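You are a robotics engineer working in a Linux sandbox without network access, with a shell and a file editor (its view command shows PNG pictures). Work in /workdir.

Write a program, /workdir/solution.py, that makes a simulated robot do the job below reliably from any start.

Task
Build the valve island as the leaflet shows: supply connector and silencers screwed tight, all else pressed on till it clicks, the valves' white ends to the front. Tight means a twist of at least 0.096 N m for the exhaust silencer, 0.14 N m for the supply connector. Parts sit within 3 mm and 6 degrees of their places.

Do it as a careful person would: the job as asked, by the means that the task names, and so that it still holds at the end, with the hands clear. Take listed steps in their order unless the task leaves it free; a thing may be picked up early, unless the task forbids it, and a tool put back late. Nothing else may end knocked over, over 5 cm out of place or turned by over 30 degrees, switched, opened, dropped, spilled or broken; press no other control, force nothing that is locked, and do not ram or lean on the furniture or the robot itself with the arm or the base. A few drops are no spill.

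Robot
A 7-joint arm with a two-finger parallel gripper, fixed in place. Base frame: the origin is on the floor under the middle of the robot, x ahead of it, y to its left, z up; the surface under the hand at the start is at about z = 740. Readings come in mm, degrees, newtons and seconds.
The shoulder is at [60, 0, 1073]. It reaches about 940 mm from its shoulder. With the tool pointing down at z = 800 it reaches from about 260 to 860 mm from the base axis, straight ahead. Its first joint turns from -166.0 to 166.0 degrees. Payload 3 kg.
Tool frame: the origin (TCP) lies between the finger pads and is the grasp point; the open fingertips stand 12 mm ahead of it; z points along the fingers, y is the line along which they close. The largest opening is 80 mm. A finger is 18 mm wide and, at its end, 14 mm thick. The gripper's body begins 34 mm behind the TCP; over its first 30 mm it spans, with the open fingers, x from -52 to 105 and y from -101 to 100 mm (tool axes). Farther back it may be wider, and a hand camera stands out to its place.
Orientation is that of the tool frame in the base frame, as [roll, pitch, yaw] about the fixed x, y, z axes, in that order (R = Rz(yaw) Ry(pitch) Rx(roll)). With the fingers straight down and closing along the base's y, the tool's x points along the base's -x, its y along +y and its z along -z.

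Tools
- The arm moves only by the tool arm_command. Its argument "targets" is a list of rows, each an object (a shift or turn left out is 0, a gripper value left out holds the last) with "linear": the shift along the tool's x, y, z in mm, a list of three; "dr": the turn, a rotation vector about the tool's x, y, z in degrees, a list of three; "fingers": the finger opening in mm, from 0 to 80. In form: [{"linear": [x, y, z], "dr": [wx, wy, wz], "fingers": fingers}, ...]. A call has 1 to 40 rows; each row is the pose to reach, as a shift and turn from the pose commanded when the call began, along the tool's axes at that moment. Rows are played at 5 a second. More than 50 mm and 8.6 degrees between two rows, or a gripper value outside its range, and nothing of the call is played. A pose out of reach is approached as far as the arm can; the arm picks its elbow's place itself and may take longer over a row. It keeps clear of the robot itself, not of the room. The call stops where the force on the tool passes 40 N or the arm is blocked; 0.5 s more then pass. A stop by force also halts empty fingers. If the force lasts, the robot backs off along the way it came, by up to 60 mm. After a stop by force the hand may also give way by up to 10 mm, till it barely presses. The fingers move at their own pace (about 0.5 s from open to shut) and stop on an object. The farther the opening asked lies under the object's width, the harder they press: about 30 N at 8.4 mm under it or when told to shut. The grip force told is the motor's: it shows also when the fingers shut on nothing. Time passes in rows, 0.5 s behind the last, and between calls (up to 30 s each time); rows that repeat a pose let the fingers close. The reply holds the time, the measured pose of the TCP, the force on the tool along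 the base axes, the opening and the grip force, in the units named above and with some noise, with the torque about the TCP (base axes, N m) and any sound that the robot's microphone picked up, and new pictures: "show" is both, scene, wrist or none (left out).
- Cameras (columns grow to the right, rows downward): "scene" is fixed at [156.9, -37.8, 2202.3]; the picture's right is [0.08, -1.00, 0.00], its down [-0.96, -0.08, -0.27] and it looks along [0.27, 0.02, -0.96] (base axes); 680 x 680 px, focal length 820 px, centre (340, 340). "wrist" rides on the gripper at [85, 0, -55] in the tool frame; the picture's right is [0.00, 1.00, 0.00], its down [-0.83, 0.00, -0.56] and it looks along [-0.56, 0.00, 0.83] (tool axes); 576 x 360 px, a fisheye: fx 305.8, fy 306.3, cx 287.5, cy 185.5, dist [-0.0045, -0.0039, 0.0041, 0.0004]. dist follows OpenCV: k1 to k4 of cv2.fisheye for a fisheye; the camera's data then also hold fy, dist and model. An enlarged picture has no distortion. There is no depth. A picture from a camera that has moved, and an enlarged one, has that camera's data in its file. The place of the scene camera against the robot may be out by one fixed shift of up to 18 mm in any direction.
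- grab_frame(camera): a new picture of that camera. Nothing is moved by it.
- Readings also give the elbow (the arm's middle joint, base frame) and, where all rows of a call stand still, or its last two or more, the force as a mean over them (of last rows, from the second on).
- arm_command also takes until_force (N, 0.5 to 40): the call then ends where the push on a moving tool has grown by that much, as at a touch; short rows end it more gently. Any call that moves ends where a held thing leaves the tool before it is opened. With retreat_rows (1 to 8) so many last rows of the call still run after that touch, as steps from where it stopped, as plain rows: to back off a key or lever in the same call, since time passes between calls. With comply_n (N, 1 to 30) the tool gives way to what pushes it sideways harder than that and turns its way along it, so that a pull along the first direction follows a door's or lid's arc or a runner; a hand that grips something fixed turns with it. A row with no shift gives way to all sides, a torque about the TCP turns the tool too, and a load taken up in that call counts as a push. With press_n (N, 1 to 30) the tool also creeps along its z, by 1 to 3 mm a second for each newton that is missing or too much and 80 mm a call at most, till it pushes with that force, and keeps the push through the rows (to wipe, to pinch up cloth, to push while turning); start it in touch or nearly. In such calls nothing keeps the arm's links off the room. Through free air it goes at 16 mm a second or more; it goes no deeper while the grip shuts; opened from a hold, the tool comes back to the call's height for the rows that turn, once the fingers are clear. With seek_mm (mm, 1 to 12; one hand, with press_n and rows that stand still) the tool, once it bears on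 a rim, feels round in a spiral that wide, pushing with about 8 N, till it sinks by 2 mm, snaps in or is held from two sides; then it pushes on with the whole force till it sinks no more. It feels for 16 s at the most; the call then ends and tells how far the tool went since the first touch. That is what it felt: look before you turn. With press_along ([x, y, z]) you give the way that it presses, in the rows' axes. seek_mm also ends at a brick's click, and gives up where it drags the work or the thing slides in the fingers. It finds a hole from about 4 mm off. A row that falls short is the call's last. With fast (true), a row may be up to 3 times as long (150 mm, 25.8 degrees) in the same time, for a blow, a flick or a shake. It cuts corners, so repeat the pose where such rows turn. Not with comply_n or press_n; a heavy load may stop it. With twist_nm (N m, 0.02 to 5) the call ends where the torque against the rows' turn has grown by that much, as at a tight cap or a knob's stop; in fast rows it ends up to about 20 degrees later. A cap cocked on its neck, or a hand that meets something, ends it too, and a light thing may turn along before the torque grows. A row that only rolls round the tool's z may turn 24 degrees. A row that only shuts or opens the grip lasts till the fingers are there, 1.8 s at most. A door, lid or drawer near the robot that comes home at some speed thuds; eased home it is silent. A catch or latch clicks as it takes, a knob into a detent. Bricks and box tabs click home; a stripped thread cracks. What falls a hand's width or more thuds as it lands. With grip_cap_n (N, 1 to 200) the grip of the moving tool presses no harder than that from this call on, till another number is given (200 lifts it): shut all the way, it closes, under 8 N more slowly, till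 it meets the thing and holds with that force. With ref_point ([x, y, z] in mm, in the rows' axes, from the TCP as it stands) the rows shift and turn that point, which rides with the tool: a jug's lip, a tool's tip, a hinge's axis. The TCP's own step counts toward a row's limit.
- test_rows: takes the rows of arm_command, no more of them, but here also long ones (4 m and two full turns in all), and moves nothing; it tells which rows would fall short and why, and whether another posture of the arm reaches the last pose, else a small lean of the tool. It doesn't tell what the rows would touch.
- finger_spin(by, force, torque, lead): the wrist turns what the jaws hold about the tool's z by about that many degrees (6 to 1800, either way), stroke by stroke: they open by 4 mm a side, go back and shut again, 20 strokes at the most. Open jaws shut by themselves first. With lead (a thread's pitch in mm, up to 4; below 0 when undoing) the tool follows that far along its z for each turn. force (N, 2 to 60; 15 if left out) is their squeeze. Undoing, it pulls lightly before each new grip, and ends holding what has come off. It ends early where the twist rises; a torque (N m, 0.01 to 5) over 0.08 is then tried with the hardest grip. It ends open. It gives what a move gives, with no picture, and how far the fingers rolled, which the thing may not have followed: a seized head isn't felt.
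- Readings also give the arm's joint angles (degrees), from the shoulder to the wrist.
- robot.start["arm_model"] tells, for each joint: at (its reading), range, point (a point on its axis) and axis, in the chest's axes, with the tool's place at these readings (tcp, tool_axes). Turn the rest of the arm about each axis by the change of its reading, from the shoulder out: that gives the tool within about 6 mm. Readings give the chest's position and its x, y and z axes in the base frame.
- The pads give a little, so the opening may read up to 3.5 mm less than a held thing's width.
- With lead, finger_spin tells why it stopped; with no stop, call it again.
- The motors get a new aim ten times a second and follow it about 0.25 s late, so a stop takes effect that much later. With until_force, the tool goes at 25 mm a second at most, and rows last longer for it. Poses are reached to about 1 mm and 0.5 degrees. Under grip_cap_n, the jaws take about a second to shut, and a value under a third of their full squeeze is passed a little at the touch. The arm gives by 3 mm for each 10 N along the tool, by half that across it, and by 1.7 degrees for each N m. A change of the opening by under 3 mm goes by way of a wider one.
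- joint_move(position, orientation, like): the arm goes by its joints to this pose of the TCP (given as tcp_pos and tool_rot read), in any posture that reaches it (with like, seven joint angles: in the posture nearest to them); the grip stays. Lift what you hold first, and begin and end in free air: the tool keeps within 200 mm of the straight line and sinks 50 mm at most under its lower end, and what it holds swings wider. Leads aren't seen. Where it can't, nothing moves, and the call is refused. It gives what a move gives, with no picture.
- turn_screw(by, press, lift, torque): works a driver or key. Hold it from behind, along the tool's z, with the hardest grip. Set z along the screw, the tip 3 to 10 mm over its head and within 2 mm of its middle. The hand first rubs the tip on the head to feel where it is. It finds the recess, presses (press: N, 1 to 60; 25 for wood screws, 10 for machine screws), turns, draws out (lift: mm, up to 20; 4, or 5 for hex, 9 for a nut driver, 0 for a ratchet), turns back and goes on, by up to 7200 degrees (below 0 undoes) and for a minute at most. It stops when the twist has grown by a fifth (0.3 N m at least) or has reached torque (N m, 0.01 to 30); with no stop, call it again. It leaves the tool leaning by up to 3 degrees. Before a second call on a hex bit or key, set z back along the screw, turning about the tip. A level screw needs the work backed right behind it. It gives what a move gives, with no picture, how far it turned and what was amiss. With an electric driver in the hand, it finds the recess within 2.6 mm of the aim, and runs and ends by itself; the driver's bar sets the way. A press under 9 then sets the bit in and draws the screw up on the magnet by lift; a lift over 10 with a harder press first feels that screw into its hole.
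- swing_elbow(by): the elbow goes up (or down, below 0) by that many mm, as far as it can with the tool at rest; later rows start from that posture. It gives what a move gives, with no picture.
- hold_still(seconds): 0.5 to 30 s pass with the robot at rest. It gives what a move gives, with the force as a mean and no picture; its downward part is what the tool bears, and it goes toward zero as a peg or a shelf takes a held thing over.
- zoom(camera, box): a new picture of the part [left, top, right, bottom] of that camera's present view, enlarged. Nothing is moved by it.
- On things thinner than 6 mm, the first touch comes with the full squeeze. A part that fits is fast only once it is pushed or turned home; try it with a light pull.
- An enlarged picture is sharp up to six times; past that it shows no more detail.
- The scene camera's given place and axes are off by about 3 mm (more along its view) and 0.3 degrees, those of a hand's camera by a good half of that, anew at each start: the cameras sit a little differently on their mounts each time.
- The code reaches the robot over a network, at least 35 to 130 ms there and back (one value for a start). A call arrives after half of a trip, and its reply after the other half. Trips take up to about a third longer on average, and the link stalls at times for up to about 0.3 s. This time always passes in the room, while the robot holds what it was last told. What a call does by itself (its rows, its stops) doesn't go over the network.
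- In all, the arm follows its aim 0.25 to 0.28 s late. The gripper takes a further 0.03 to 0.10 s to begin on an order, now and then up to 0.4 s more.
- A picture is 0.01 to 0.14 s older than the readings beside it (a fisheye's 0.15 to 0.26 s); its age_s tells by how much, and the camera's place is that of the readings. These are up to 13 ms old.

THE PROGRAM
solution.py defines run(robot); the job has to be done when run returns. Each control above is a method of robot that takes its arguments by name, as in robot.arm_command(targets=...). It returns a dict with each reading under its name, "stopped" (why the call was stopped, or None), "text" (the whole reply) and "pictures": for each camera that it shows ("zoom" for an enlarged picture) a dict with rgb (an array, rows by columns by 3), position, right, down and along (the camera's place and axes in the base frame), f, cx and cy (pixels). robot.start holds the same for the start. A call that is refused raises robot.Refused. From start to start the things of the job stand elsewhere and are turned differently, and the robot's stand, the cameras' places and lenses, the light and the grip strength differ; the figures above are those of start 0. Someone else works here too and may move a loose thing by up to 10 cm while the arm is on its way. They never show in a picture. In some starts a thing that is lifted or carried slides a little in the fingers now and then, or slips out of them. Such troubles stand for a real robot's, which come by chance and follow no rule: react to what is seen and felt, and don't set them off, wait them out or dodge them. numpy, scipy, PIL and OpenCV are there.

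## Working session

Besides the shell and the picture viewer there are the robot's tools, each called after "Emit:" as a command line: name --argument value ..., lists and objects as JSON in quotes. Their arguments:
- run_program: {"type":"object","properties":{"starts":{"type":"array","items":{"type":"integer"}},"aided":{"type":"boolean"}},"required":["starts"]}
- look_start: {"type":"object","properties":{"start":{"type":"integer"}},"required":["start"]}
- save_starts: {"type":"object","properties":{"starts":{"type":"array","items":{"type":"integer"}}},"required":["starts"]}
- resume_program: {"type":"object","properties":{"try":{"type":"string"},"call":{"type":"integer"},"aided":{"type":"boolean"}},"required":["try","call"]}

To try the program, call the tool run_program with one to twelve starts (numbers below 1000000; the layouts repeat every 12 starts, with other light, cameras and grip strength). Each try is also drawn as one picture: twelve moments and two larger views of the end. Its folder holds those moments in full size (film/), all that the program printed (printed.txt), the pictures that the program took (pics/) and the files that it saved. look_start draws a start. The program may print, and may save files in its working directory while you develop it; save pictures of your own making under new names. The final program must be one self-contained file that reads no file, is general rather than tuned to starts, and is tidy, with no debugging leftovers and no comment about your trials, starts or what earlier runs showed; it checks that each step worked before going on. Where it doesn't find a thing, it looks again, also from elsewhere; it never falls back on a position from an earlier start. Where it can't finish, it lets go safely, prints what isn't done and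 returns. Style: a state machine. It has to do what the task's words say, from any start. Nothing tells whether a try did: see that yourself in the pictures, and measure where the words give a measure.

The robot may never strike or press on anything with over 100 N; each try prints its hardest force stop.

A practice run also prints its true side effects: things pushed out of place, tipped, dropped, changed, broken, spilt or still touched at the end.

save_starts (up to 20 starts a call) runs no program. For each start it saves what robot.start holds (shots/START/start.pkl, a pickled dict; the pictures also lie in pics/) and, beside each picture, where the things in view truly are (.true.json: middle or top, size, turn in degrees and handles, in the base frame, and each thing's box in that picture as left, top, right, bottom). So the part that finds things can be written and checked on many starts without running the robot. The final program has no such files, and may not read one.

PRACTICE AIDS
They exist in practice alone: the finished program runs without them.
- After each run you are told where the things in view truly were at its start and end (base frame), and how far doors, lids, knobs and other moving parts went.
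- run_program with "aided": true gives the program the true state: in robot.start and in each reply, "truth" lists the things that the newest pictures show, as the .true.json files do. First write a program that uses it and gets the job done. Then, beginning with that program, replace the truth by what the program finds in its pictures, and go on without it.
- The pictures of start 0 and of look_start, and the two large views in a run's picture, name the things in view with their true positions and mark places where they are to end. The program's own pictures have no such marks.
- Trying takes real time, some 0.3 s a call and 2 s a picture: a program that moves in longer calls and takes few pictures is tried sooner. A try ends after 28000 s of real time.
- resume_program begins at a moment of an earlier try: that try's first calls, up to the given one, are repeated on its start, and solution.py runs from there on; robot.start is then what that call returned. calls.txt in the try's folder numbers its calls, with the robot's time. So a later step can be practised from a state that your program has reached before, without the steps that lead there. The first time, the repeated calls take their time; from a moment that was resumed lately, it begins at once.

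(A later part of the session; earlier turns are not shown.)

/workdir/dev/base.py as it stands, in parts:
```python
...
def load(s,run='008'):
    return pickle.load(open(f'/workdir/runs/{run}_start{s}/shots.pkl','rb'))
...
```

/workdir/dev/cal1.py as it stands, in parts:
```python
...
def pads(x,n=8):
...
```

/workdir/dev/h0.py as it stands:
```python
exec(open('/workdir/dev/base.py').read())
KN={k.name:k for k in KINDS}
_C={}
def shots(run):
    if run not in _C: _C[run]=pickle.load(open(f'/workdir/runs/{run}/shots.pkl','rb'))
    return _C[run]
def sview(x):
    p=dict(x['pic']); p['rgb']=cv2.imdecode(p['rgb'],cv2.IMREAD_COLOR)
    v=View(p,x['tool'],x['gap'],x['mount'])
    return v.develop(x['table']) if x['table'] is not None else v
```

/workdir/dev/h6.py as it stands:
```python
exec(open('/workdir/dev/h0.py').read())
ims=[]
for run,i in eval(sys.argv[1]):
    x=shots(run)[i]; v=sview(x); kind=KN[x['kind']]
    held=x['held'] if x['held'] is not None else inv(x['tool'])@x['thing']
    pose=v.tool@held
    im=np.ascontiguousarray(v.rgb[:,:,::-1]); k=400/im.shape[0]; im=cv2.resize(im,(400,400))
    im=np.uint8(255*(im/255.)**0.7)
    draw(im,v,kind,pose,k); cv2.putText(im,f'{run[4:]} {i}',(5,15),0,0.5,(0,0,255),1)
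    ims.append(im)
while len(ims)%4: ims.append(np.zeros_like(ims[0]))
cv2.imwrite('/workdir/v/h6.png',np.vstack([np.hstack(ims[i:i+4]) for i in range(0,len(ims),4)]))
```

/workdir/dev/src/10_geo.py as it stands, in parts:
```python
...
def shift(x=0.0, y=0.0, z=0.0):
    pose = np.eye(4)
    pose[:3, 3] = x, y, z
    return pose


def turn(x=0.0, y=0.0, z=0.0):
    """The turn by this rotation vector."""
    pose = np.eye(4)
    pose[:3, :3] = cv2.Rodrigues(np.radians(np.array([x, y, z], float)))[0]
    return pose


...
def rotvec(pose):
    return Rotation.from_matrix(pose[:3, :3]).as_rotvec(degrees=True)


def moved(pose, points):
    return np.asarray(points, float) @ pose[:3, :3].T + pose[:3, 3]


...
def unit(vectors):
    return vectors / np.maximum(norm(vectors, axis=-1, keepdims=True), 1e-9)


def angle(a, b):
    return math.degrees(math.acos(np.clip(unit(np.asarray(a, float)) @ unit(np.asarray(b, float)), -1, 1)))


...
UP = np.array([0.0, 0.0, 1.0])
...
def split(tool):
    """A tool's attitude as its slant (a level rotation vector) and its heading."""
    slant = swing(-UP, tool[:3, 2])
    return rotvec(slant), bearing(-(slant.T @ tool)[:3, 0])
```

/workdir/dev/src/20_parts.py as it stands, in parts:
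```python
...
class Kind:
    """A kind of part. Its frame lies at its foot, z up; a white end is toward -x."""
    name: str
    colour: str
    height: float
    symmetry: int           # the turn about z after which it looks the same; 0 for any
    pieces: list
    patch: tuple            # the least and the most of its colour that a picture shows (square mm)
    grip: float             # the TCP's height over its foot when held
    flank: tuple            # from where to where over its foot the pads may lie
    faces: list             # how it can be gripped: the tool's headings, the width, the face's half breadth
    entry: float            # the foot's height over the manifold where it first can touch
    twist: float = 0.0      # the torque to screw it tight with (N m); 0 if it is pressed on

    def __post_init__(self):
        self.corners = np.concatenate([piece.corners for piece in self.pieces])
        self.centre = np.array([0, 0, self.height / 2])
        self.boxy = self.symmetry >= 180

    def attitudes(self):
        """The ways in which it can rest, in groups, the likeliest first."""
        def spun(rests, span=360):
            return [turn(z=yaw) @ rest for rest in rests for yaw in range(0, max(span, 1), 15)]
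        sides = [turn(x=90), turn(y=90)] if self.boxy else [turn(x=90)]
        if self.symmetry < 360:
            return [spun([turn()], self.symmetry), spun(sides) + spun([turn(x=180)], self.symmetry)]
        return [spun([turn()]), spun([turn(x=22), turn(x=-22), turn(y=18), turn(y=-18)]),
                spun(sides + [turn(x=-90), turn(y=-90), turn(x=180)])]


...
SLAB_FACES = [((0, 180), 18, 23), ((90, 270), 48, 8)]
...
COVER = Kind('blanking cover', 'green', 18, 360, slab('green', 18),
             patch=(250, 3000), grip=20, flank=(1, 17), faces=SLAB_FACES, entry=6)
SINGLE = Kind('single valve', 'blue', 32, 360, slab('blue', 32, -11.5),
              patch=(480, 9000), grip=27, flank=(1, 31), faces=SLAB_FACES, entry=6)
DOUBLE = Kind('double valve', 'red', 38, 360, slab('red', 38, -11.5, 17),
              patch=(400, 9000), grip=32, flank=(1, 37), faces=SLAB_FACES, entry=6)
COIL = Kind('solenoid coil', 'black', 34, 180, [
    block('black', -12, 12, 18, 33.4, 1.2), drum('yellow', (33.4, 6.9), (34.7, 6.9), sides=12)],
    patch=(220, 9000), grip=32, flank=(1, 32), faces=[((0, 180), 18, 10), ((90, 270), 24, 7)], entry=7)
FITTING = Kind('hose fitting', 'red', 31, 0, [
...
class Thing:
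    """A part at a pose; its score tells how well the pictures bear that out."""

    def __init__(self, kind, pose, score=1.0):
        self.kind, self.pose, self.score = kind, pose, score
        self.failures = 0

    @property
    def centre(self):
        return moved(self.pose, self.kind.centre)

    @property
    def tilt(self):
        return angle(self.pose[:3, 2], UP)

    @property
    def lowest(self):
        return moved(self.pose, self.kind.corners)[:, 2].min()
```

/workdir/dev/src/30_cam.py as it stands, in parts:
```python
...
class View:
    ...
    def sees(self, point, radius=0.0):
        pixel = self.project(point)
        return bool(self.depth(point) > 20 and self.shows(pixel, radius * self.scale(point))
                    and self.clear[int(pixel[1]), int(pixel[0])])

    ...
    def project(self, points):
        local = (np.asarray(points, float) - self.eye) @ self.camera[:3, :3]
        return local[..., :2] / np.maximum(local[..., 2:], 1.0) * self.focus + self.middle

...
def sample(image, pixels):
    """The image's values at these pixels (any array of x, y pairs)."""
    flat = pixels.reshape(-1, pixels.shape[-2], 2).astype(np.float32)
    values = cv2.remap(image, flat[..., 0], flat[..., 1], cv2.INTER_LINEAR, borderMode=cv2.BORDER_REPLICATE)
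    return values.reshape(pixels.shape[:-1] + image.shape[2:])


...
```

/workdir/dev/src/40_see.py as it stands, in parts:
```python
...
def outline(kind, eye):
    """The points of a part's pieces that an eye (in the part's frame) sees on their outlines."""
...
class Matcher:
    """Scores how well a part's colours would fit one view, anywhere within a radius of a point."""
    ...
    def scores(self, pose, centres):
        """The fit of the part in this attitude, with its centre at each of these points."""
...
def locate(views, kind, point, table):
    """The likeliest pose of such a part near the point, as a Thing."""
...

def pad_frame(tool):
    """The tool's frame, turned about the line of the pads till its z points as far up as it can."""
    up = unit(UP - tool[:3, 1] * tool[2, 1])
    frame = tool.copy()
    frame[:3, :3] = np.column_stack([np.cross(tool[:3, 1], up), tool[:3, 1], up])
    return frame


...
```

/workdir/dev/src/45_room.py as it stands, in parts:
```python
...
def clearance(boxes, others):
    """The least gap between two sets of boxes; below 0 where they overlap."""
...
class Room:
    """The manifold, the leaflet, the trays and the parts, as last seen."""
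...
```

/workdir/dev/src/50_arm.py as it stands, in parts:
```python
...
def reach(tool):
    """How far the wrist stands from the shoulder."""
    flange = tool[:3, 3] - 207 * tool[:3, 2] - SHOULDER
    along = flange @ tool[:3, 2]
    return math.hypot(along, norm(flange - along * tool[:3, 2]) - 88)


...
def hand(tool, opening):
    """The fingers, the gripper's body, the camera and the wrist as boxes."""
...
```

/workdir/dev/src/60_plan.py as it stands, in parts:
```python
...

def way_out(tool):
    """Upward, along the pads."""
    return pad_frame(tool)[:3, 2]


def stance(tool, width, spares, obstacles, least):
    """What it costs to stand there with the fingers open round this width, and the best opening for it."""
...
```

View /workdir/v/h6.png

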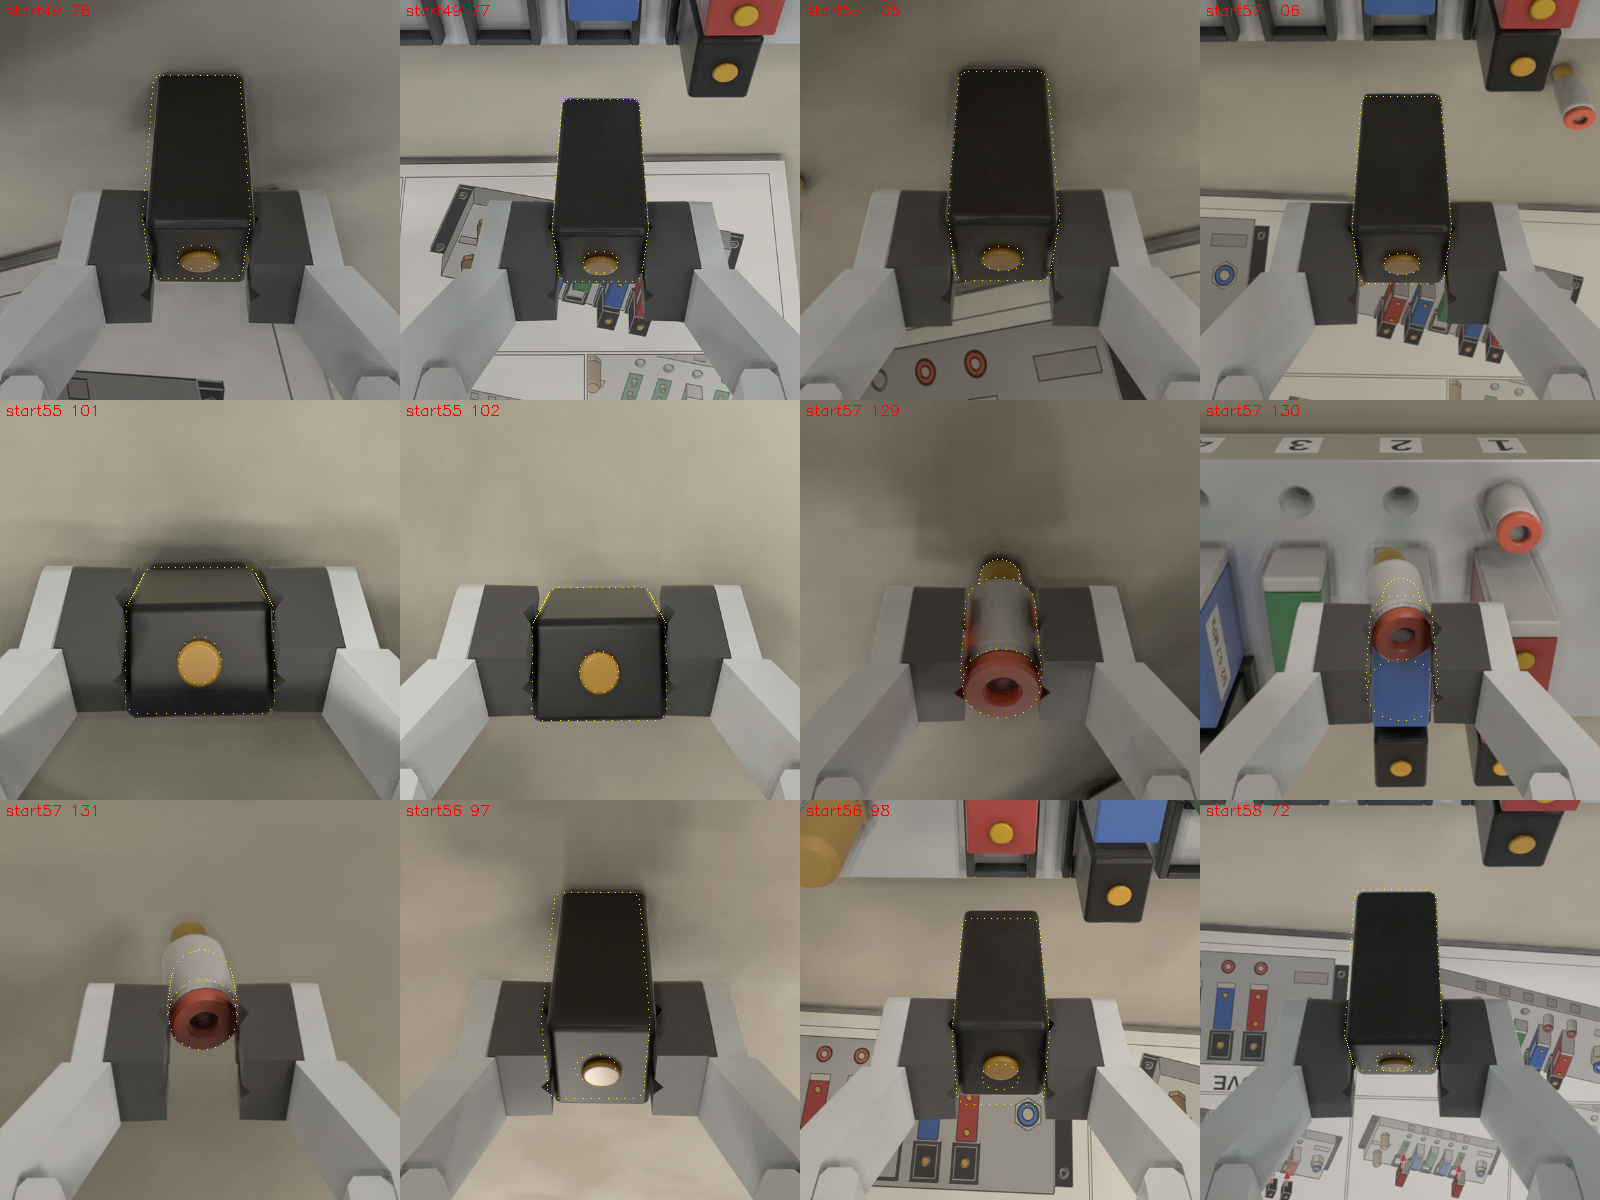

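```bash
cd /workdir; cat > dev/h7.py <<'E'
exec(open('/workdir/dev/h0.py').read())
import glob
def curves(view, kind, pose, ds):
    down = -way_out(view.tool)
    edges = np.concatenate([e for _, e in outline(kind, moved(inv(pose), view.eye))])
    points = moved(pose, edges[:, 0]) + ds[:, None, None] * down
    pixels = view.project(points)
    across = unit(view.project(points + 0.1 * edges[:, 1] @ pose[:3, :3].T) - pixels)[..., ::-1] * [1, -1]
    log = cv2.GaussianBlur(np.log(view.level + 0.05), (0, 0), 1.0)
    out=[]
    rise = np.max([norm(sample(log, pixels + (k + 1.5) * across) - sample(log, pixels + (k - 1.5) * across), axis=-1) for k in (-2, 0, 2)], 0)
    w = sample(view.clear, pixels) * across[..., 1] ** 2
    e = (w * rise / (rise + 0.15)).sum(1) / (w.sum(1) + 2)
    c = moved(pose, kind.centre)
    l = Matcher(view, kind, c, 22).scores(pose, c + ds[:, None] * down)
    return e, l
ds=np.arange(-2,20.1,0.5); R=[]
for d in sorted(glob.glob('/workdir/runs/014_*')):
    run=d.split('/')[-1]; S=shots(run)
    for i,x in enumerate(S):
        if x['tag']=='carry' and S[i-1]['tag']=='pick' and x['held'] is not None:
            v=sview(x); k=KN[x['kind']]; pose=v.tool@x['held']
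            if angle(pose[:3,2],UP)>20: continue
            c=moved(pose,k.centre); t=min([t for t in x['truth'] if t['name']==k.name],key=lambda t:norm(t['centre']-c))
            td=c[2]-t['centre'][2]
            R.append((run,i,k.name,td,[curves(v,k,shift(*way_out(v.tool)*s)@pose,ds) for s in (0,4,10)]))
    _C.clear()
pickle.dump(R,open('/tmp/h7.pkl','wb'))
E
python3 dev/h7.py; cat > dev/h8.py <<'E'
import pickle,numpy as np
R=pickle.load(open('/tmp/h7.pkl','rb')); ds=np.arange(-2,20.1,0.5); print(len(R))
for we,wl in ((1,0),(0,1),(1,0.5),(1,1)):
  for bonus in (0,0.05,0.1):
    line=f'{we} {wl} {bonus}: '
    for j,s in enumerate((0,4,10)):
        bad=[]
        for run,i,n,td,C in R:
            e,l=C[j]; sc=we*e+wl*l+bonus*(abs(ds)<=1); d=ds[sc.argmax()]
            if abs(d-s-td)>2: bad.append(n[:3]+n[-4:])
        line+=f' s{s}: {len(bad)} {dict(zip(*np.unique(bad,return_counts=True))) if len(bad)<12 else ""}'.replace('np.str_','').replace('np.int64','')
    print(line)
sc=np.array([(C[0][0]+0.5*C[0][1]).max() for *_,C in R]); print(np.percentile(sc,[0,2,10,50,90]))
print([(r[0],r[1],r[2],round(r[3],1)) for r in R if abs(r[3])>1.5])
E
python3 dev/h8.py
```

```text
208
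1 0 0:  s0: 1 {('supctor'): (1)} s4: 1 {('supctor'): (1)} s10: 2 {('hosting'): (1), ('supctor'): (1)}
1 0 0.05:  s0: 1 {('supctor'): (1)} s4: 2 {('hosting'): (1), ('supctor'): (1)} s10: 2 {('hosting'): (1), ('supctor'): (1)}
1 0 0.1:  s0: 1 {('supctor'): (1)} s4: 3 {('hosting'): (1), ('supctor'): (2)} s10: 2 {('hosting'): (1), ('supctor'): (1)}
0 1 0:  s0: 7 {('blaover'): (1), ('exhncer'): (1), ('hosting'): (3), ('sinalve'): (1), ('supctor'): (1)} s4: 19  s10: 116 
0 1 0.05:  s0: 6 {('exhncer'): (1), ('hosting'): (2), ('sinalve'): (1), ('solcoil'): (1), ('supctor'): (1)} s4: 27  s10: 117 
0 1 0.1:  s0: 5 {('exhncer'): (1), ('hosting'): (2), ('sinalve'): (1), ('solcoil'): (1)} s4: 55  s10: 117 
1 0.5 0:  s0: 1 {('supctor'): (1)} s4: 2 {('hosting'): (1), ('supctor'): (1)} s10: 3 {('hosting'): (2), ('supctor'): (1)}
1 0.5 0.05:  s0: 1 {('supctor'): (1)} s4: 2 {('hosting'): (1), ('supctor'): (1)} s10: 3 {('hosting'): (2), ('supctor'): (1)}
1 0.5 0.1:  s0: 1 {('supctor'): (1)} s4: 3 {('hosting'): (1), ('supctor'): (2)} s10: 3 {('hosting'): (2), ('supctor'): (1)}
1 1 0:  s0: 1 {('supctor'): (1)} s4: 2 {('hosting'): (1), ('supctor'): (1)} s10: 3 {('hosting'): (2), ('supctor'): (1)}
1 1 0.05:  s0: 1 {('supctor'): (1)} s4: 2 {('hosting'): (1), ('supctor'): (1)} s10: 3 {('hosting'): (2), ('supctor'): (1)}
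1 1 0.1:  s0: 1 {('supctor'): (1)} s4: 3 {('hosting'): (1), ('supctor'): (2)} s10: 3 {('hosting'): (2), ('supctor'): (1)}
[0.8579028  0.976635   1.05405973 1.12806082 1.26247707]
[('014_start48', 127, 'hose fitting', np.float64(1.9)), ('014_start51', 123, 'hose fitting', np.float64(2.0)), ('014_start52', 113, 'hose fitting', np.float64(2.1)), ('014_start56', 24, 'exhaust silencer', np.float64(-1.5)), ('014_start56', 36, 'exhaust silencer', np.float64(2.1)), ('014_start56', 92, 'solenoid coil', np.float64(2.3)), ('014_start56', 98, 'solenoid coil', np.float64(3.3)), ('014_start57', 130, 'hose fitting', np.float64(15.0)), ('014_start59', 30, 'exhaust silencer', np.float64(-2.3))]
```

```bash
cd /workdir; cat > /tmp/a.py <<'E'
exec(open('/workdir/dev/h0.py').read())
for run,idx in (('014_start57',(27,30,33,45,46)),('014_start55',(21,24,25))):
    S=shots(run)
    for i in idx:
        x=S[i]; t=x['thing']@x['hold']; w=shift(*way_out(t)*40)@t
        print(run,i,x['tag'],np.round(x['tool'][:3,3]-w[:3,3],1),np.round(rotvec(inv(w)@x['tool']),1),np.round(t[:3,3],1),'axis',np.round(t[:3,2],2),'reach',round(reach(t)),'gap',x['gap'],'clr',round(clearance(hand(t,34),[Room(x['M']).top]),1))
E
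python3 /tmp/a.py; python3 dev/h6.py "[('014_start57',27),('014_start57',30),('014_start55',21),('014_start55',25)]"; grep -n -i 'range' -m3 /dev/null; python3 - <<'E'
import pickle,glob
f=sorted(glob.glob('/workdir/shots/*/start.pkl'))[0]
d=pickle.load(open(f,'rb')); print([(j['at'],j['range']) for j in d['arm_model']['joints']] if 'joints' in d['arm_model'] else d['arm_model'])
E
```

```text
014_start57 27 pick [0.4 0.4 0.3] [ 0.1 -0.  -0. ] [523.6 103.3 759.4] axis [ 0.48  0.13 -0.87] reach 345 gap 33.3 clr 4.8
014_start57 30 pick [ 0.1 -0.5 -0.9] [ 0.  -0.1 -0.1] [523.5 103.4 761.3] axis [ 0.48  0.13 -0.87] reach 344 gap 39.1 clr 6.8
014_start57 33 pick [-0.8 -0.5 -0.4] [ 0. -0.  0.] [525.  103.3 759.4] axis [ 0.48  0.14 -0.87] reach 346 gap 34.3 clr 4.8
014_start57 45 pick [-2.3 -0.1  0.7] [ 0.1 -0.   0. ] [530.2 100.5 759.4] axis [ 0.5   0.02 -0.87] reach 350 gap 33.8 clr 4.8
014_start57 46 pick [  0.5  -0.5 -38.2] [0.1 0.1 0. ] [530.2 100.5 759.4] axis [ 0.5   0.02 -0.87] reach 350 gap 26.0 clr 4.8
014_start55 21 pick [-0.6  1.4  1.2] [0.  0.4 0.2] [452.3 255.5 759.2] axis [ 0.36  0.35 -0.87] reach 340 gap 33.6 clr 4.8
014_start55 24 pick [-1.3 -2.8 -0.2] [-0.   0.1 -0. ] [453.5 254.8 759.2] axis [ 0.34  0.36 -0.87] reach 340 gap 34.1 clr 4.8
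014_start55 25 pick [  0.7  -0.4 -31.7] [-0.   0.2 -0. ] [453.4 254.9 759.1] axis [ 0.34  0.36 -0.87] reach 340 gap 22.8 clr 4.7
{'at': [-11.0, -21.01, -1.21, 140.27, -0.5, 60.73, -11.87], 'range': [[-164.0, 164.0], [-99.0, 99.0], [-164.0, 164.0], [6.0, 174.0], [-164.0, 164.0], [-33.0, 179.0], [-209.0, 119.0]], 'point': [[60.0, 0.0, 0.0], [60.0, 0.0, 0.0], [-51.2, 21.6, 295.0], [24.1, 5.2, 324.6], [391.2, -72.8, 208.8], [391.2, -72.8, 208.8], [477.3, -90.9, 101.8]], 'axis': [[0.0, 0.0, 1.0], [0.1909, 0.9816, 0.0], [-0.3519, 0.0684, 0.9335], [0.2102, 0.9776, 0.0076], [0.8536, -0.1797, -0.4889], [0.206, 0.9785, 0.0], [0.0, 0.0, -1.0]], 'slides': [False, False, False, False, False, False, False], 'tcp': [477.3, -90.9, 1.8], 'tool_axes': [[-1.0, 0.0003, 0.0], [0.0003, 1.0, 0.0], [0.0, 0.0, -1.0]]}
```

View /workdir/v/h6.png

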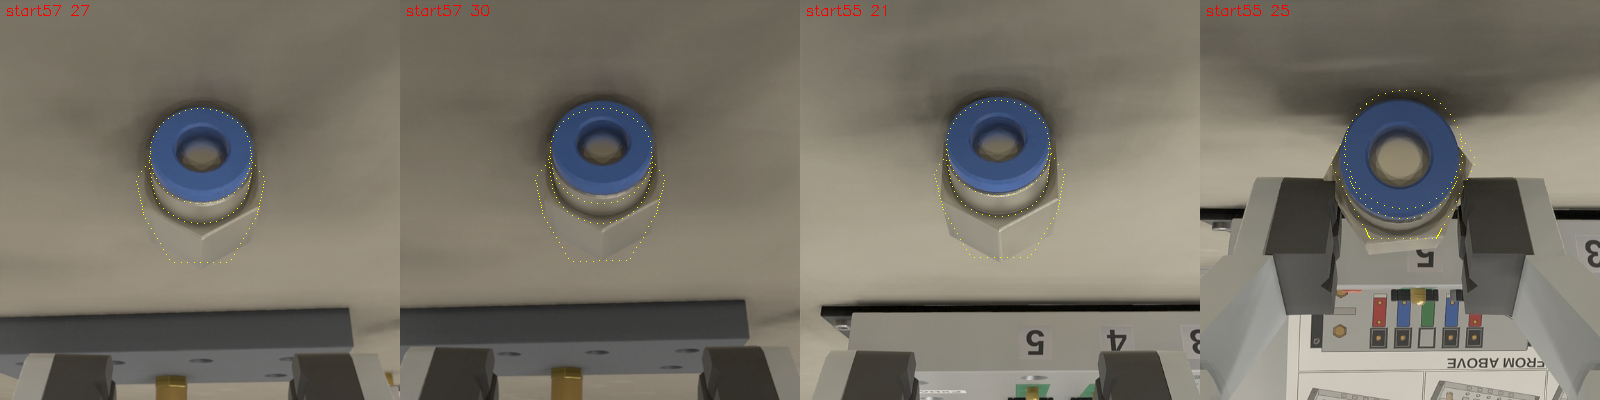

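```bash
cd /workdir; python3 - <<'E'
import re
p='dev/src/20_parts.py'; s=open(p).read()
s=s.replace("""    twist: float = 0.0      # the torque to screw it tight with (N m); 0 if it is pressed on
""","""    twist: float = 0.0      # the torque to screw it tight with (N m); 0 if it is pressed on
    mark: tuple = ()        # a bright dot on its top or a dark hole in its foot, if its shape does not tell which is which
    rolls: tuple = (0,)     # the turns about x after which its shape is the same
""")
s=s.replace("patch=(250, 3000), grip=20, flank=(1, 17), faces=SLAB_FACES, entry=6)","patch=(250, 3000), grip=20, flank=(1, 17), faces=SLAB_FACES, entry=6,\n             mark=(6, 0, 0), rolls=(0, 90, 180, 270))")
s=s.replace("flank=(1, 31), faces=SLAB_FACES, entry=6)","flank=(1, 31), faces=SLAB_FACES, entry=6,\n              mark=(-11.5, 0, 32.4), rolls=(0, 180))")
s=s.replace("flank=(1, 37), faces=SLAB_FACES, entry=6)","flank=(1, 37), faces=SLAB_FACES, entry=6,\n              mark=(-11.5, 0, 38.4), rolls=(0, 180))")
s=s.replace("((90, 270), 24, 7)], entry=7)","((90, 270), 24, 7)], entry=7,\n    mark=(0, 0, 34.3), rolls=(0, 180))")
s+='''
    @property
    def twins(self):
        """The part in all the poses that have this outline."""
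        middle = shift(*self.kind.centre)
        return [Thing(self.kind, self.pose @ middle @ turn(x=roll) @ inv(middle), self.score) for roll in self.kind.rolls]

    @property
    def mark(self):
        """Where its mark is, and which way that faces."""
        return moved(self.pose, self.kind.mark), self.pose[:3, 2] * (1 if self.kind.mark[2] else -1)
'''
open(p,'w').write(s)
p='dev/src/40_see.py'; s=open(p).read()
i=s.index('def pad_frame')
s=s[:i]+'''def mark_contrast(views, thing):
    """How plainly the part's mark stands out where it should be; None if no view faces it."""
    point, normal = thing.mark
    circle = np.array([moved(turn(z=spin), [1, 0, 0]) for spin in range(0, 360, 20)]) @ thing.pose[:3, :3].T
    found = []
    for view in views:
        if angle(view.eye - point, normal) < 66 and view.sees(point, 8):
            spot, ring = (np.median(sample(view.level[..., 1], view.project(point + radius * circle))) for radius in (1.2, 6))
            found.append(math.log((spot + 0.03) / (ring + 0.03)) * (1 if thing.kind.mark[2] else -1))
    return max(found, default=None)


def pad_frame(tool):
    """The tool's frame, turned about the line of the pads till its z points as far up as it can."""
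    up = unit(UP - tool[:3, 1] * tool[2, 1])
    frame = tool.copy()
    frame[:3, :3] = np.column_stack([np.cross(tool[:3, 1], up), tool[:3, 1], up])
    return frame


def way_out(tool):
    """Upward, along the pads."""
    return pad_frame(tool)[:3, 2]


def slide_of(view, thing):
    """How far a held part has slid down between the pads, and how well its outline then meets the picture's edges."""
    slides = np.arange(-1, 20, 0.5)
    edges = np.concatenate([edges for _, edges in outline(thing.kind, moved(inv(thing.pose), view.eye))])
    points = moved(thing.pose, edges[:, 0]) - slides[:, None, None] * way_out(view.tool)
    pixels = view.project(points)
    across = unit(view.project(points + 0.1 * edges[:, 1] @ thing.pose[:3, :3].T) - pixels)[..., ::-1] * [1, -1]
    log = cv2.GaussianBlur(np.log(view.level + 0.05), (0, 0), 1.0)
    levels = [sample(log, pixels + step * across) for step in (-3.5, -1.5, 0.5, -0.5, 1.5, 3.5)]
    rise = np.max([norm(after - before, axis=-1) for before, after in zip(levels[:3], levels[3:])], 0)
    weights = sample(view.clear, pixels) * across[..., 1] ** 2
    fits = (weights * rise / (rise + 0.15)).sum(1) / (weights.sum(1) + 2) + 0.03 * (abs(slides) <= 1)
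    return slides[fits.argmax()], fits.max()
'''
open(p,'w').write(s)
p='dev/src/60_plan.py'; s=open(p).read()
s=s.replace('''def way_out(tool):
    """Upward, along the pads."""
    return pad_frame(tool)[:3, 2]


''','')
open(p,'w').write(s)
E
cat > dev/m1.py <<'E'
exec(open('/workdir/dev/h0.py').read())
import glob
res={}
f=lambda c:' none' if c is None else f'{c:5.2f}'
for d in sorted(glob.glob('/workdir/runs/014_*')):
    run=d.split('/')[-1]; S=shots(run)
    for i,x in enumerate(S):
        if x['tag']=='pick' and S[i-1]['tag']=='examine' and KN[x['kind']].mark:
            k=KN[x['kind']]; vs=[sview(S[i-2]),sview(S[i-1])]; th=Thing(k,x['thing'])
            t=min([t for t in x['truth'] if t['name']==k.name],key=lambda t:norm(t['centre']-th.centre))
            cs=[mark_contrast(vs,tw) for tw in th.twins]
            if th.tilt>30 or t['tilt']>30: print(run,i,k.name,round(th.tilt),t['tilt'],*map(f,cs))
            else: res.setdefault(k.name,[]).append(cs)
    _C.clear()
for k,v in res.items():
    for j in range(len(v[0])): print(k,j,' '.join(f(c) for c in sorted((c[j] for c in v if c[j] is not None))[:14]),'max',f(max((c[j] for c in v if c[j] is not None),default=None)),'unseen',sum(c[j] is None for c in v))
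for run,idx in (('013_start37',(62,66,70)),('013_start40',(56,60,64))):
    S=shots(run)
    for i in idx:
        vs=[sview(S[i]),sview(S[i+1])]; t=[t for t in S[i]['truth'] if t['name']==COVER.name][0]
        th=locate(vs,COVER,np.array(t['centre']),S[i]['M'][2,3]-30)
        print(run,i,t['tilt'],round(th.tilt),*[f(mark_contrast(vs,tw)) for tw in th.twins])
E
python3 dev/m1.py
```

```text
014_start55 105 solenoid coil 90 90  none  none
014_start55 110 solenoid coil 0 180  0.03  noneTraceback (most recent call last):
  File "/workdir/dev/m1.py", line 10, in <module>
    t=min([t for t in x['truth'] if t['name']==k.name],key=lambda t:norm(t['centre']-th.centre))
ValueError: min() iterable argument is empty
```

```bash
cd /workdir; wc -l dev/src/*.py; cat dev/src/10_geo.py dev/src/20_parts.py dev/src/30_cam.py
```

```text
   85 dev/src/10_geo.py
  138 dev/src/20_parts.py
  102 dev/src/30_cam.py
   97 dev/src/35_man.py
  221 dev/src/40_see.py
  195 dev/src/45_room.py
  118 dev/src/50_arm.py
  174 dev/src/60_plan.py
  426 dev/src/80_job.py
 1556 total
import itertools
import math
from dataclasses import dataclass, replace

import cv2
import numpy as np
from numpy.linalg import inv, norm
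from scipy.ndimage import map_coordinates
from scipy.optimize import least_squares
from scipy.spatial import ConvexHull
from scipy.spatial.transform import Rotation


# ---------------------------------------------------------------- poses (4 x 4 matrices; mm and degrees)

def shift(x=0.0, y=0.0, z=0.0):
    pose = np.eye(4)
    pose[:3, 3] = x, y, z
    return pose


def turn(x=0.0, y=0.0, z=0.0):
    """The turn by this rotation vector."""
    pose = np.eye(4)
    pose[:3, :3] = cv2.Rodrigues(np.radians(np.array([x, y, z], float)))[0]
    return pose


def nudge(six):
    return shift(*six[:3]) @ turn(*six[3:])


def rotvec(pose):
    return Rotation.from_matrix(pose[:3, :3]).as_rotvec(degrees=True)


def moved(pose, points):
    return np.asarray(points, float) @ pose[:3, :3].T + pose[:3, 3]


def placed(pose, point):
    """The same attitude at another point."""
    pose = pose.copy()
    pose[:3, 3] = point
    return pose


def unit(vectors):
    return vectors / np.maximum(norm(vectors, axis=-1, keepdims=True), 1e-9)


def angle(a, b):
    return math.degrees(math.acos(np.clip(unit(np.asarray(a, float)) @ unit(np.asarray(b, float)), -1, 1)))


def bearing(vector):
    return math.degrees(math.atan2(vector[1], vector[0]))


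def wrap(degrees, middle=0.0):
    return (degrees - middle + 180) % 360 - 180 + middle


def swing(a, b):
    """The least turn that takes direction a to direction b."""
    axis = np.cross(a, b)
    if norm(axis) < 1e-6:
        axis = np.cross(a, [0.6, 0.8, 0.0])
    return turn(*unit(axis) * angle(a, b))


UP = np.array([0.0, 0.0, 1.0])
DOWN = np.diag([-1.0, 1.0, -1.0, 1.0])


def tool_at(point, heading, lean=0.0):
    """Fingers down, the camera looking along the heading; a positive lean raises the camera."""
    return shift(*point) @ turn(z=heading) @ DOWN @ turn(y=lean)


def split(tool):
    """A tool's attitude as its slant (a level rotation vector) and its heading."""
    slant = swing(-UP, tool[:3, 2])
    return rotvec(slant), bearing(-(slant.T @ tool)[:3, 0])



# ---------------------------------------------------------------- the parts

class Solid:
    """A convex piece of one colour, with points strung along its edges."""

    def __init__(self, colour, corners):
        hull = ConvexHull(corners)
        self.colour, self.corners = colour, np.array(corners, float)
        self.planes = np.unique(hull.equations.round(5), axis=0)
        edges = []
        for face, others in enumerate(hull.neighbors):
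            for k, other in enumerate(others):
                normals = hull.equations[[face, other], :3]
                if other > face and normals[0] @ normals[1] < 0.9999:
                    a, b = self.corners[np.delete(hull.simplices[face], k)]
                    count = int(norm(b - a) / 1.5 + 0.5)
                    edges += [[a + (b - a) * (i + 0.5) / count, unit(b - a), *normals] for i in range(count)]
        self.edges = np.array(edges)

    def hides(self, points, eye):
        """Which of the points lie behind this piece."""
        above = points @ self.planes[:, :3].T + self.planes[:, 3] + 0.15
        rate = (eye - points) @ self.planes[:, :3].T
        share = -above / np.where(abs(rate) < 1e-9, 1e-9, rate)
        return np.where(rate < -1e-9, share, 0).max(1) < np.where(rate >= -1e-9, share, 1).min(1)


def block(colour, back, front, width, height, bevel=0.5):
    spans = np.array([[back, front], [-width / 2, width / 2], [0, height]], float)
    return Solid(colour, [corner for axis in np.eye(3) for corner in
                          itertools.product(*spans + np.outer(1 - axis, [bevel, -bevel]))])


def drum(colour, *rings, sides=24, x=0.0):
    """A round or six-sided piece through rings given as (height, diameter)."""
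    turns = np.arange(sides) * 2 * math.pi / sides
    return Solid(colour, [[x + d / 2 * math.cos(t), d / 2 * math.sin(t), z] for z, d in rings for t in turns])


def slab(colour, height, *dots):
    return [block('white', -24, -18.9, 18, height - 0.2), block(colour, -18.9, 24, 18, height - 0.2),
            *(drum('yellow', (height - 0.2, 5.9), (height + 0.7, 5.9), sides=12, x=x) for x in dots)]


@dataclass(eq=False)
class Kind:
    """A kind of part. Its frame lies at its foot, z up; a white end is toward -x."""
    name: str
    colour: str
    height: float
    symmetry: int           # the turn about z after which it looks the same; 0 for any
    pieces: list
    patch: tuple            # the least and the most of its colour that a picture shows (square mm)
    grip: float             # the TCP's height over its foot when held
    flank: tuple            # from where to where over its foot the pads may lie
    faces: list             # how it can be gripped: the tool's headings, the width, the face's half breadth
    entry: float            # the foot's height over the manifold where it first can touch
    twist: float = 0.0      # the torque to screw it tight with (N m); 0 if it is pressed on
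    mark: tuple = ()        # a bright dot on its top or a dark hole in its foot, if its shape does not tell which is which
    rolls: tuple = (0,)     # the turns about x after which its shape is the same

    def __post_init__(self):
        self.corners = np.concatenate([piece.corners for piece in self.pieces])
        self.centre = np.array([0, 0, self.height / 2])
        self.boxy = self.symmetry >= 180

    def attitudes(self):
        """The ways in which it can rest, in groups, the likeliest first."""
        def spun(rests, span=360):
            return [turn(z=yaw) @ rest for rest in rests for yaw in range(0, max(span, 1), 15)]
        sides = [turn(x=90), turn(y=90)] if self.boxy else [turn(x=90)]
        if self.symmetry < 360:
            return [spun([turn()], self.symmetry), spun(sides) + spun([turn(x=180)], self.symmetry)]
        return [spun([turn()]), spun([turn(x=22), turn(x=-22), turn(y=18), turn(y=-18)]),
                spun(sides + [turn(x=-90), turn(y=-90), turn(x=180)])]


ALL_ROUND = range(0, 360, 15)
SLAB_FACES = [((0, 180), 18, 23), ((90, 270), 48, 8)]
CONNECTOR = Kind('supply connector', 'blue', 40, 60, [
    drum('metal', (0, 11), (1.5, 13), (10, 13)), drum('metal', (10, 26.6), (28, 26.6), sides=6),
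    drum('metal', (28, 20), (36, 20)), drum('blue', (36, 19), (39.4, 19), (40, 18))],
    patch=(35, 700), grip=26, flank=(10, 28), faces=[(range(0, 360, 60), 23, 5)], entry=0, twist=0.2)
SILENCER = Kind('exhaust silencer', 'brown', 45, 60, [
    drum('metal', (0, 10), (9, 10)), drum('brown', (9.4, 19.8), (15, 19.8), sides=6),
    drum('brown', (15, 18), (42.6, 18), (45, 14.4))],
    patch=(150, 3000), grip=34, flank=(16, 42), faces=[(ALL_ROUND, 18, 0)], entry=0, twist=0.14)
COVER = Kind('blanking cover', 'green', 18, 360, slab('green', 18),
             patch=(250, 3000), grip=20, flank=(1, 17), faces=SLAB_FACES, entry=6,
             mark=(6, 0, 0), rolls=(0, 90, 180, 270))
SINGLE = Kind('single valve', 'blue', 32, 360, slab('blue', 32, -11.5),
              patch=(480, 9000), grip=27, flank=(1, 31), faces=SLAB_FACES, entry=6,
              mark=(-11.5, 0, 32.4), rolls=(0, 180))
DOUBLE = Kind('double valve', 'red', 38, 360, slab('red', 38, -11.5, 17),
              patch=(400, 9000), grip=32, flank=(1, 37), faces=SLAB_FACES, entry=6,
              mark=(-11.5, 0, 38.4), rolls=(0, 180))
COIL = Kind('solenoid coil', 'black', 34, 180, [
    block('black', -12, 12, 18, 33.4, 1.2), drum('yellow', (33.4, 6.9), (34.7, 6.9), sides=12)],
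    patch=(220, 9000), grip=32, flank=(1, 32), faces=[((0, 180), 18, 10), ((90, 270), 24, 7)], entry=7,
    mark=(0, 0, 34.3), rolls=(0, 180))
FITTING = Kind('hose fitting', 'red', 31, 0, [
    drum('brown', (0, 7.7), (1, 8.7), (10, 8.7)), drum('white', (10, 14), (27.2, 14), (28, 13)),
    drum('red', (28, 13), (30.5, 13), (31, 12))],
    patch=(18, 400), grip=25, flank=(10, 30), faces=[(ALL_ROUND, 14, 0)], entry=0)
KINDS = [DOUBLE, SINGLE, COVER, SILENCER, COIL, CONNECTOR, FITTING]     # the larger of a colour first


class Thing:
    """A part at a pose; its score tells how well the pictures bear that out."""

    def __init__(self, kind, pose, score=1.0):
        self.kind, self.pose, self.score = kind, pose, score
        self.failures = 0

    @property
    def centre(self):
        return moved(self.pose, self.kind.centre)

    @property
    def tilt(self):
        return angle(self.pose[:3, 2], UP)

    @property
    def lowest(self):
        return moved(self.pose, self.kind.corners)[:, 2].min()

    @property
    def twins(self):
        """The part in all the poses that have this outline."""
        middle = shift(*self.kind.centre)
        return [Thing(self.kind, self.pose @ middle @ turn(x=roll) @ inv(middle), self.score) for roll in self.kind.rolls]

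    @property
    def mark(self):
        """Where its mark is, and which way that faces."""
        return moved(self.pose, self.kind.mark), self.pose[:3, 2] * (1 if self.kind.mark[2] else -1)

# ---------------------------------------------------------------- pictures

MOUNT = shift(85, 0, -55) @ turn(y=-34.2) @ turn(z=90)      # the hand camera in the tool frame
FRAME, FRAME_MIDDLE, FRAME_FOCUS = (576, 360), np.array([287.5, 185.5]), 306.0


def ramp(values, zero, one):
    return np.clip((values - zero) / (one - zero), 0, 1)


def fingers(gap):
    """The two fingers' pads and shanks, in the tool frame."""
    def piece(side, *rings):
        return Solid('', [[x, side * (gap / 2 + y), z] for z, half, near, far in rings
                          for x in (-half, half) for y in (near, far)])
    return [piece(side, *rings) for side in (-1, 1) for rings in (
        [(12.5, 9.5, -0.3, 13), (-9, 9.5, -0.3, 17)], [(-8, 10, 2, 17), (-24, 11, 9, 29), (-40, 12, 9, 29)])]


class View:
    """One enlarged picture of the hand camera, with the tool's pose and opening at that time."""

    def __init__(self, picture, tool, gap, mount):
        self.rgb = picture['rgb']
        self.focus = picture['f']
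        self.middle = np.array([picture['cx'], picture['cy']]) - 0.5
        self.tool, self.gap = tool, gap
        self.remount(mount)

    def remount(self, mount):
        self.camera = self.tool @ mount
        self.eye = self.camera[:3, 3]

    def develop(self, table):
        """Tells how much each pixel is of each colour, judged against the table's colour."""
        self.level = cv2.GaussianBlur(self.rgb.astype(np.float32), (0, 0), 0.7) / np.float32(table)
        log = np.log(self.level + 0.05)
        red, blue, light = log[..., 0] - log[..., 1], log[..., 2] - log[..., 1], self.level.max(2)
        plain = ramp(abs(red), 0.25, 0.15)
        self.colour = {
            'red': ramp(red, 0.3, 0.55) * ramp(blue, -0.6, -0.4),
            'blue': ramp(blue, 0.25, 0.45) * ramp(red, 0.25, 0.05),
            'green': ramp(red, -0.18, -0.35) * ramp(blue, 0.1, -0.05),
            'brown': ramp(blue, -0.18, -0.35) * ramp(red, 0.0, 0.1) * ramp(red, 0.5, 0.35),
            'yellow': ramp(blue, -0.3, -0.6) * ramp(light, 0.4, 0.6),
            'black': plain * ramp(light, 0.48, 0.3) * ramp(blue, 0.19, 0.12) * ramp(blue, -0.3, -0.15),
            'white': plain * ramp(light, 0.45, 0.65) * ramp(blue, 0.03, 0.06) * ramp(blue, 0.18, 0.14),
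            'slate': plain * ramp(light, 0.9, 0.75) * ramp(blue, 0.11, 0.15) * ramp(blue, 0.3, 0.25)}
        self.clear = 1 - self.cover([moved(self.tool, piece.corners) for piece in fingers(self.gap)], 3)
        return self

    def cover(self, hulls, grow=0):
        """The mask of these convex bodies, each given by its corners."""
        mask = np.zeros(self.rgb.shape[:2], np.uint8)
        for corners in hulls:
            if self.depth(corners).max() > 0:
                outline = np.clip(self.project(corners), -3e4, 3e4).round().astype(np.int32)
                cv2.fillConvexPoly(mask, cv2.convexHull(outline), 1)
        return cv2.dilate(mask, np.ones((2 * grow + 1,) * 2))

    def scale(self, point):
        """Pixels to the mm at this point."""
        return self.focus / max(self.depth(point), 1.0)

    def sees(self, point, radius=0.0):
        pixel = self.project(point)
        return bool(self.depth(point) > 20 and self.shows(pixel, radius * self.scale(point))
                    and self.clear[int(pixel[1]), int(pixel[0])])

    def depth(self, points):
        return (np.asarray(points, float) - self.eye) @ self.camera[:3, 2]

    def project(self, points):
        local = (np.asarray(points, float) - self.eye) @ self.camera[:3, :3]
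        return local[..., :2] / np.maximum(local[..., 2:], 1.0) * self.focus + self.middle

    def onto(self, pixels, height):
        """Where the rays through these pixels meet a level plane."""
        flat = (np.asarray(pixels, float) - self.middle) / self.focus
        rays = np.concatenate([flat, np.ones_like(flat[..., :1])], -1) @ self.camera[:3, :3].T
        return self.eye + rays * (height - self.eye[2]) / np.minimum(rays[..., 2:], -1e-3)

    def shows(self, pixels, border=0):
        return ((pixels >= border) & (pixels <= np.array(self.rgb.shape[1::-1]) - 1 - border)).all(-1)


def sample(image, pixels):
    """The image's values at these pixels (any array of x, y pairs)."""
    flat = pixels.reshape(-1, pixels.shape[-2], 2).astype(np.float32)
    values = cv2.remap(image, flat[..., 0], flat[..., 1], cv2.INTER_LINEAR, borderMode=cv2.BORDER_REPLICATE)
    return values.reshape(pixels.shape[:-1] + image.shape[2:])


def zoom_box(tool, point, radius):
    """The square of the fisheye frame that holds a ball round the point."""
    local = moved(inv(tool @ MOUNT), point)
    centre = FRAME_MIDDLE + unit(local[:2]) * math.radians(angle(local, UP)) * FRAME_FOCUS
    half = np.clip(FRAME_FOCUS * math.atan(radius / norm(local)), 44, FRAME[1] / 2)
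    centre = np.clip(centre, half, np.array(FRAME) - half)
    return [int(round(v)) for v in (*(centre - half), *(centre + half))]
```

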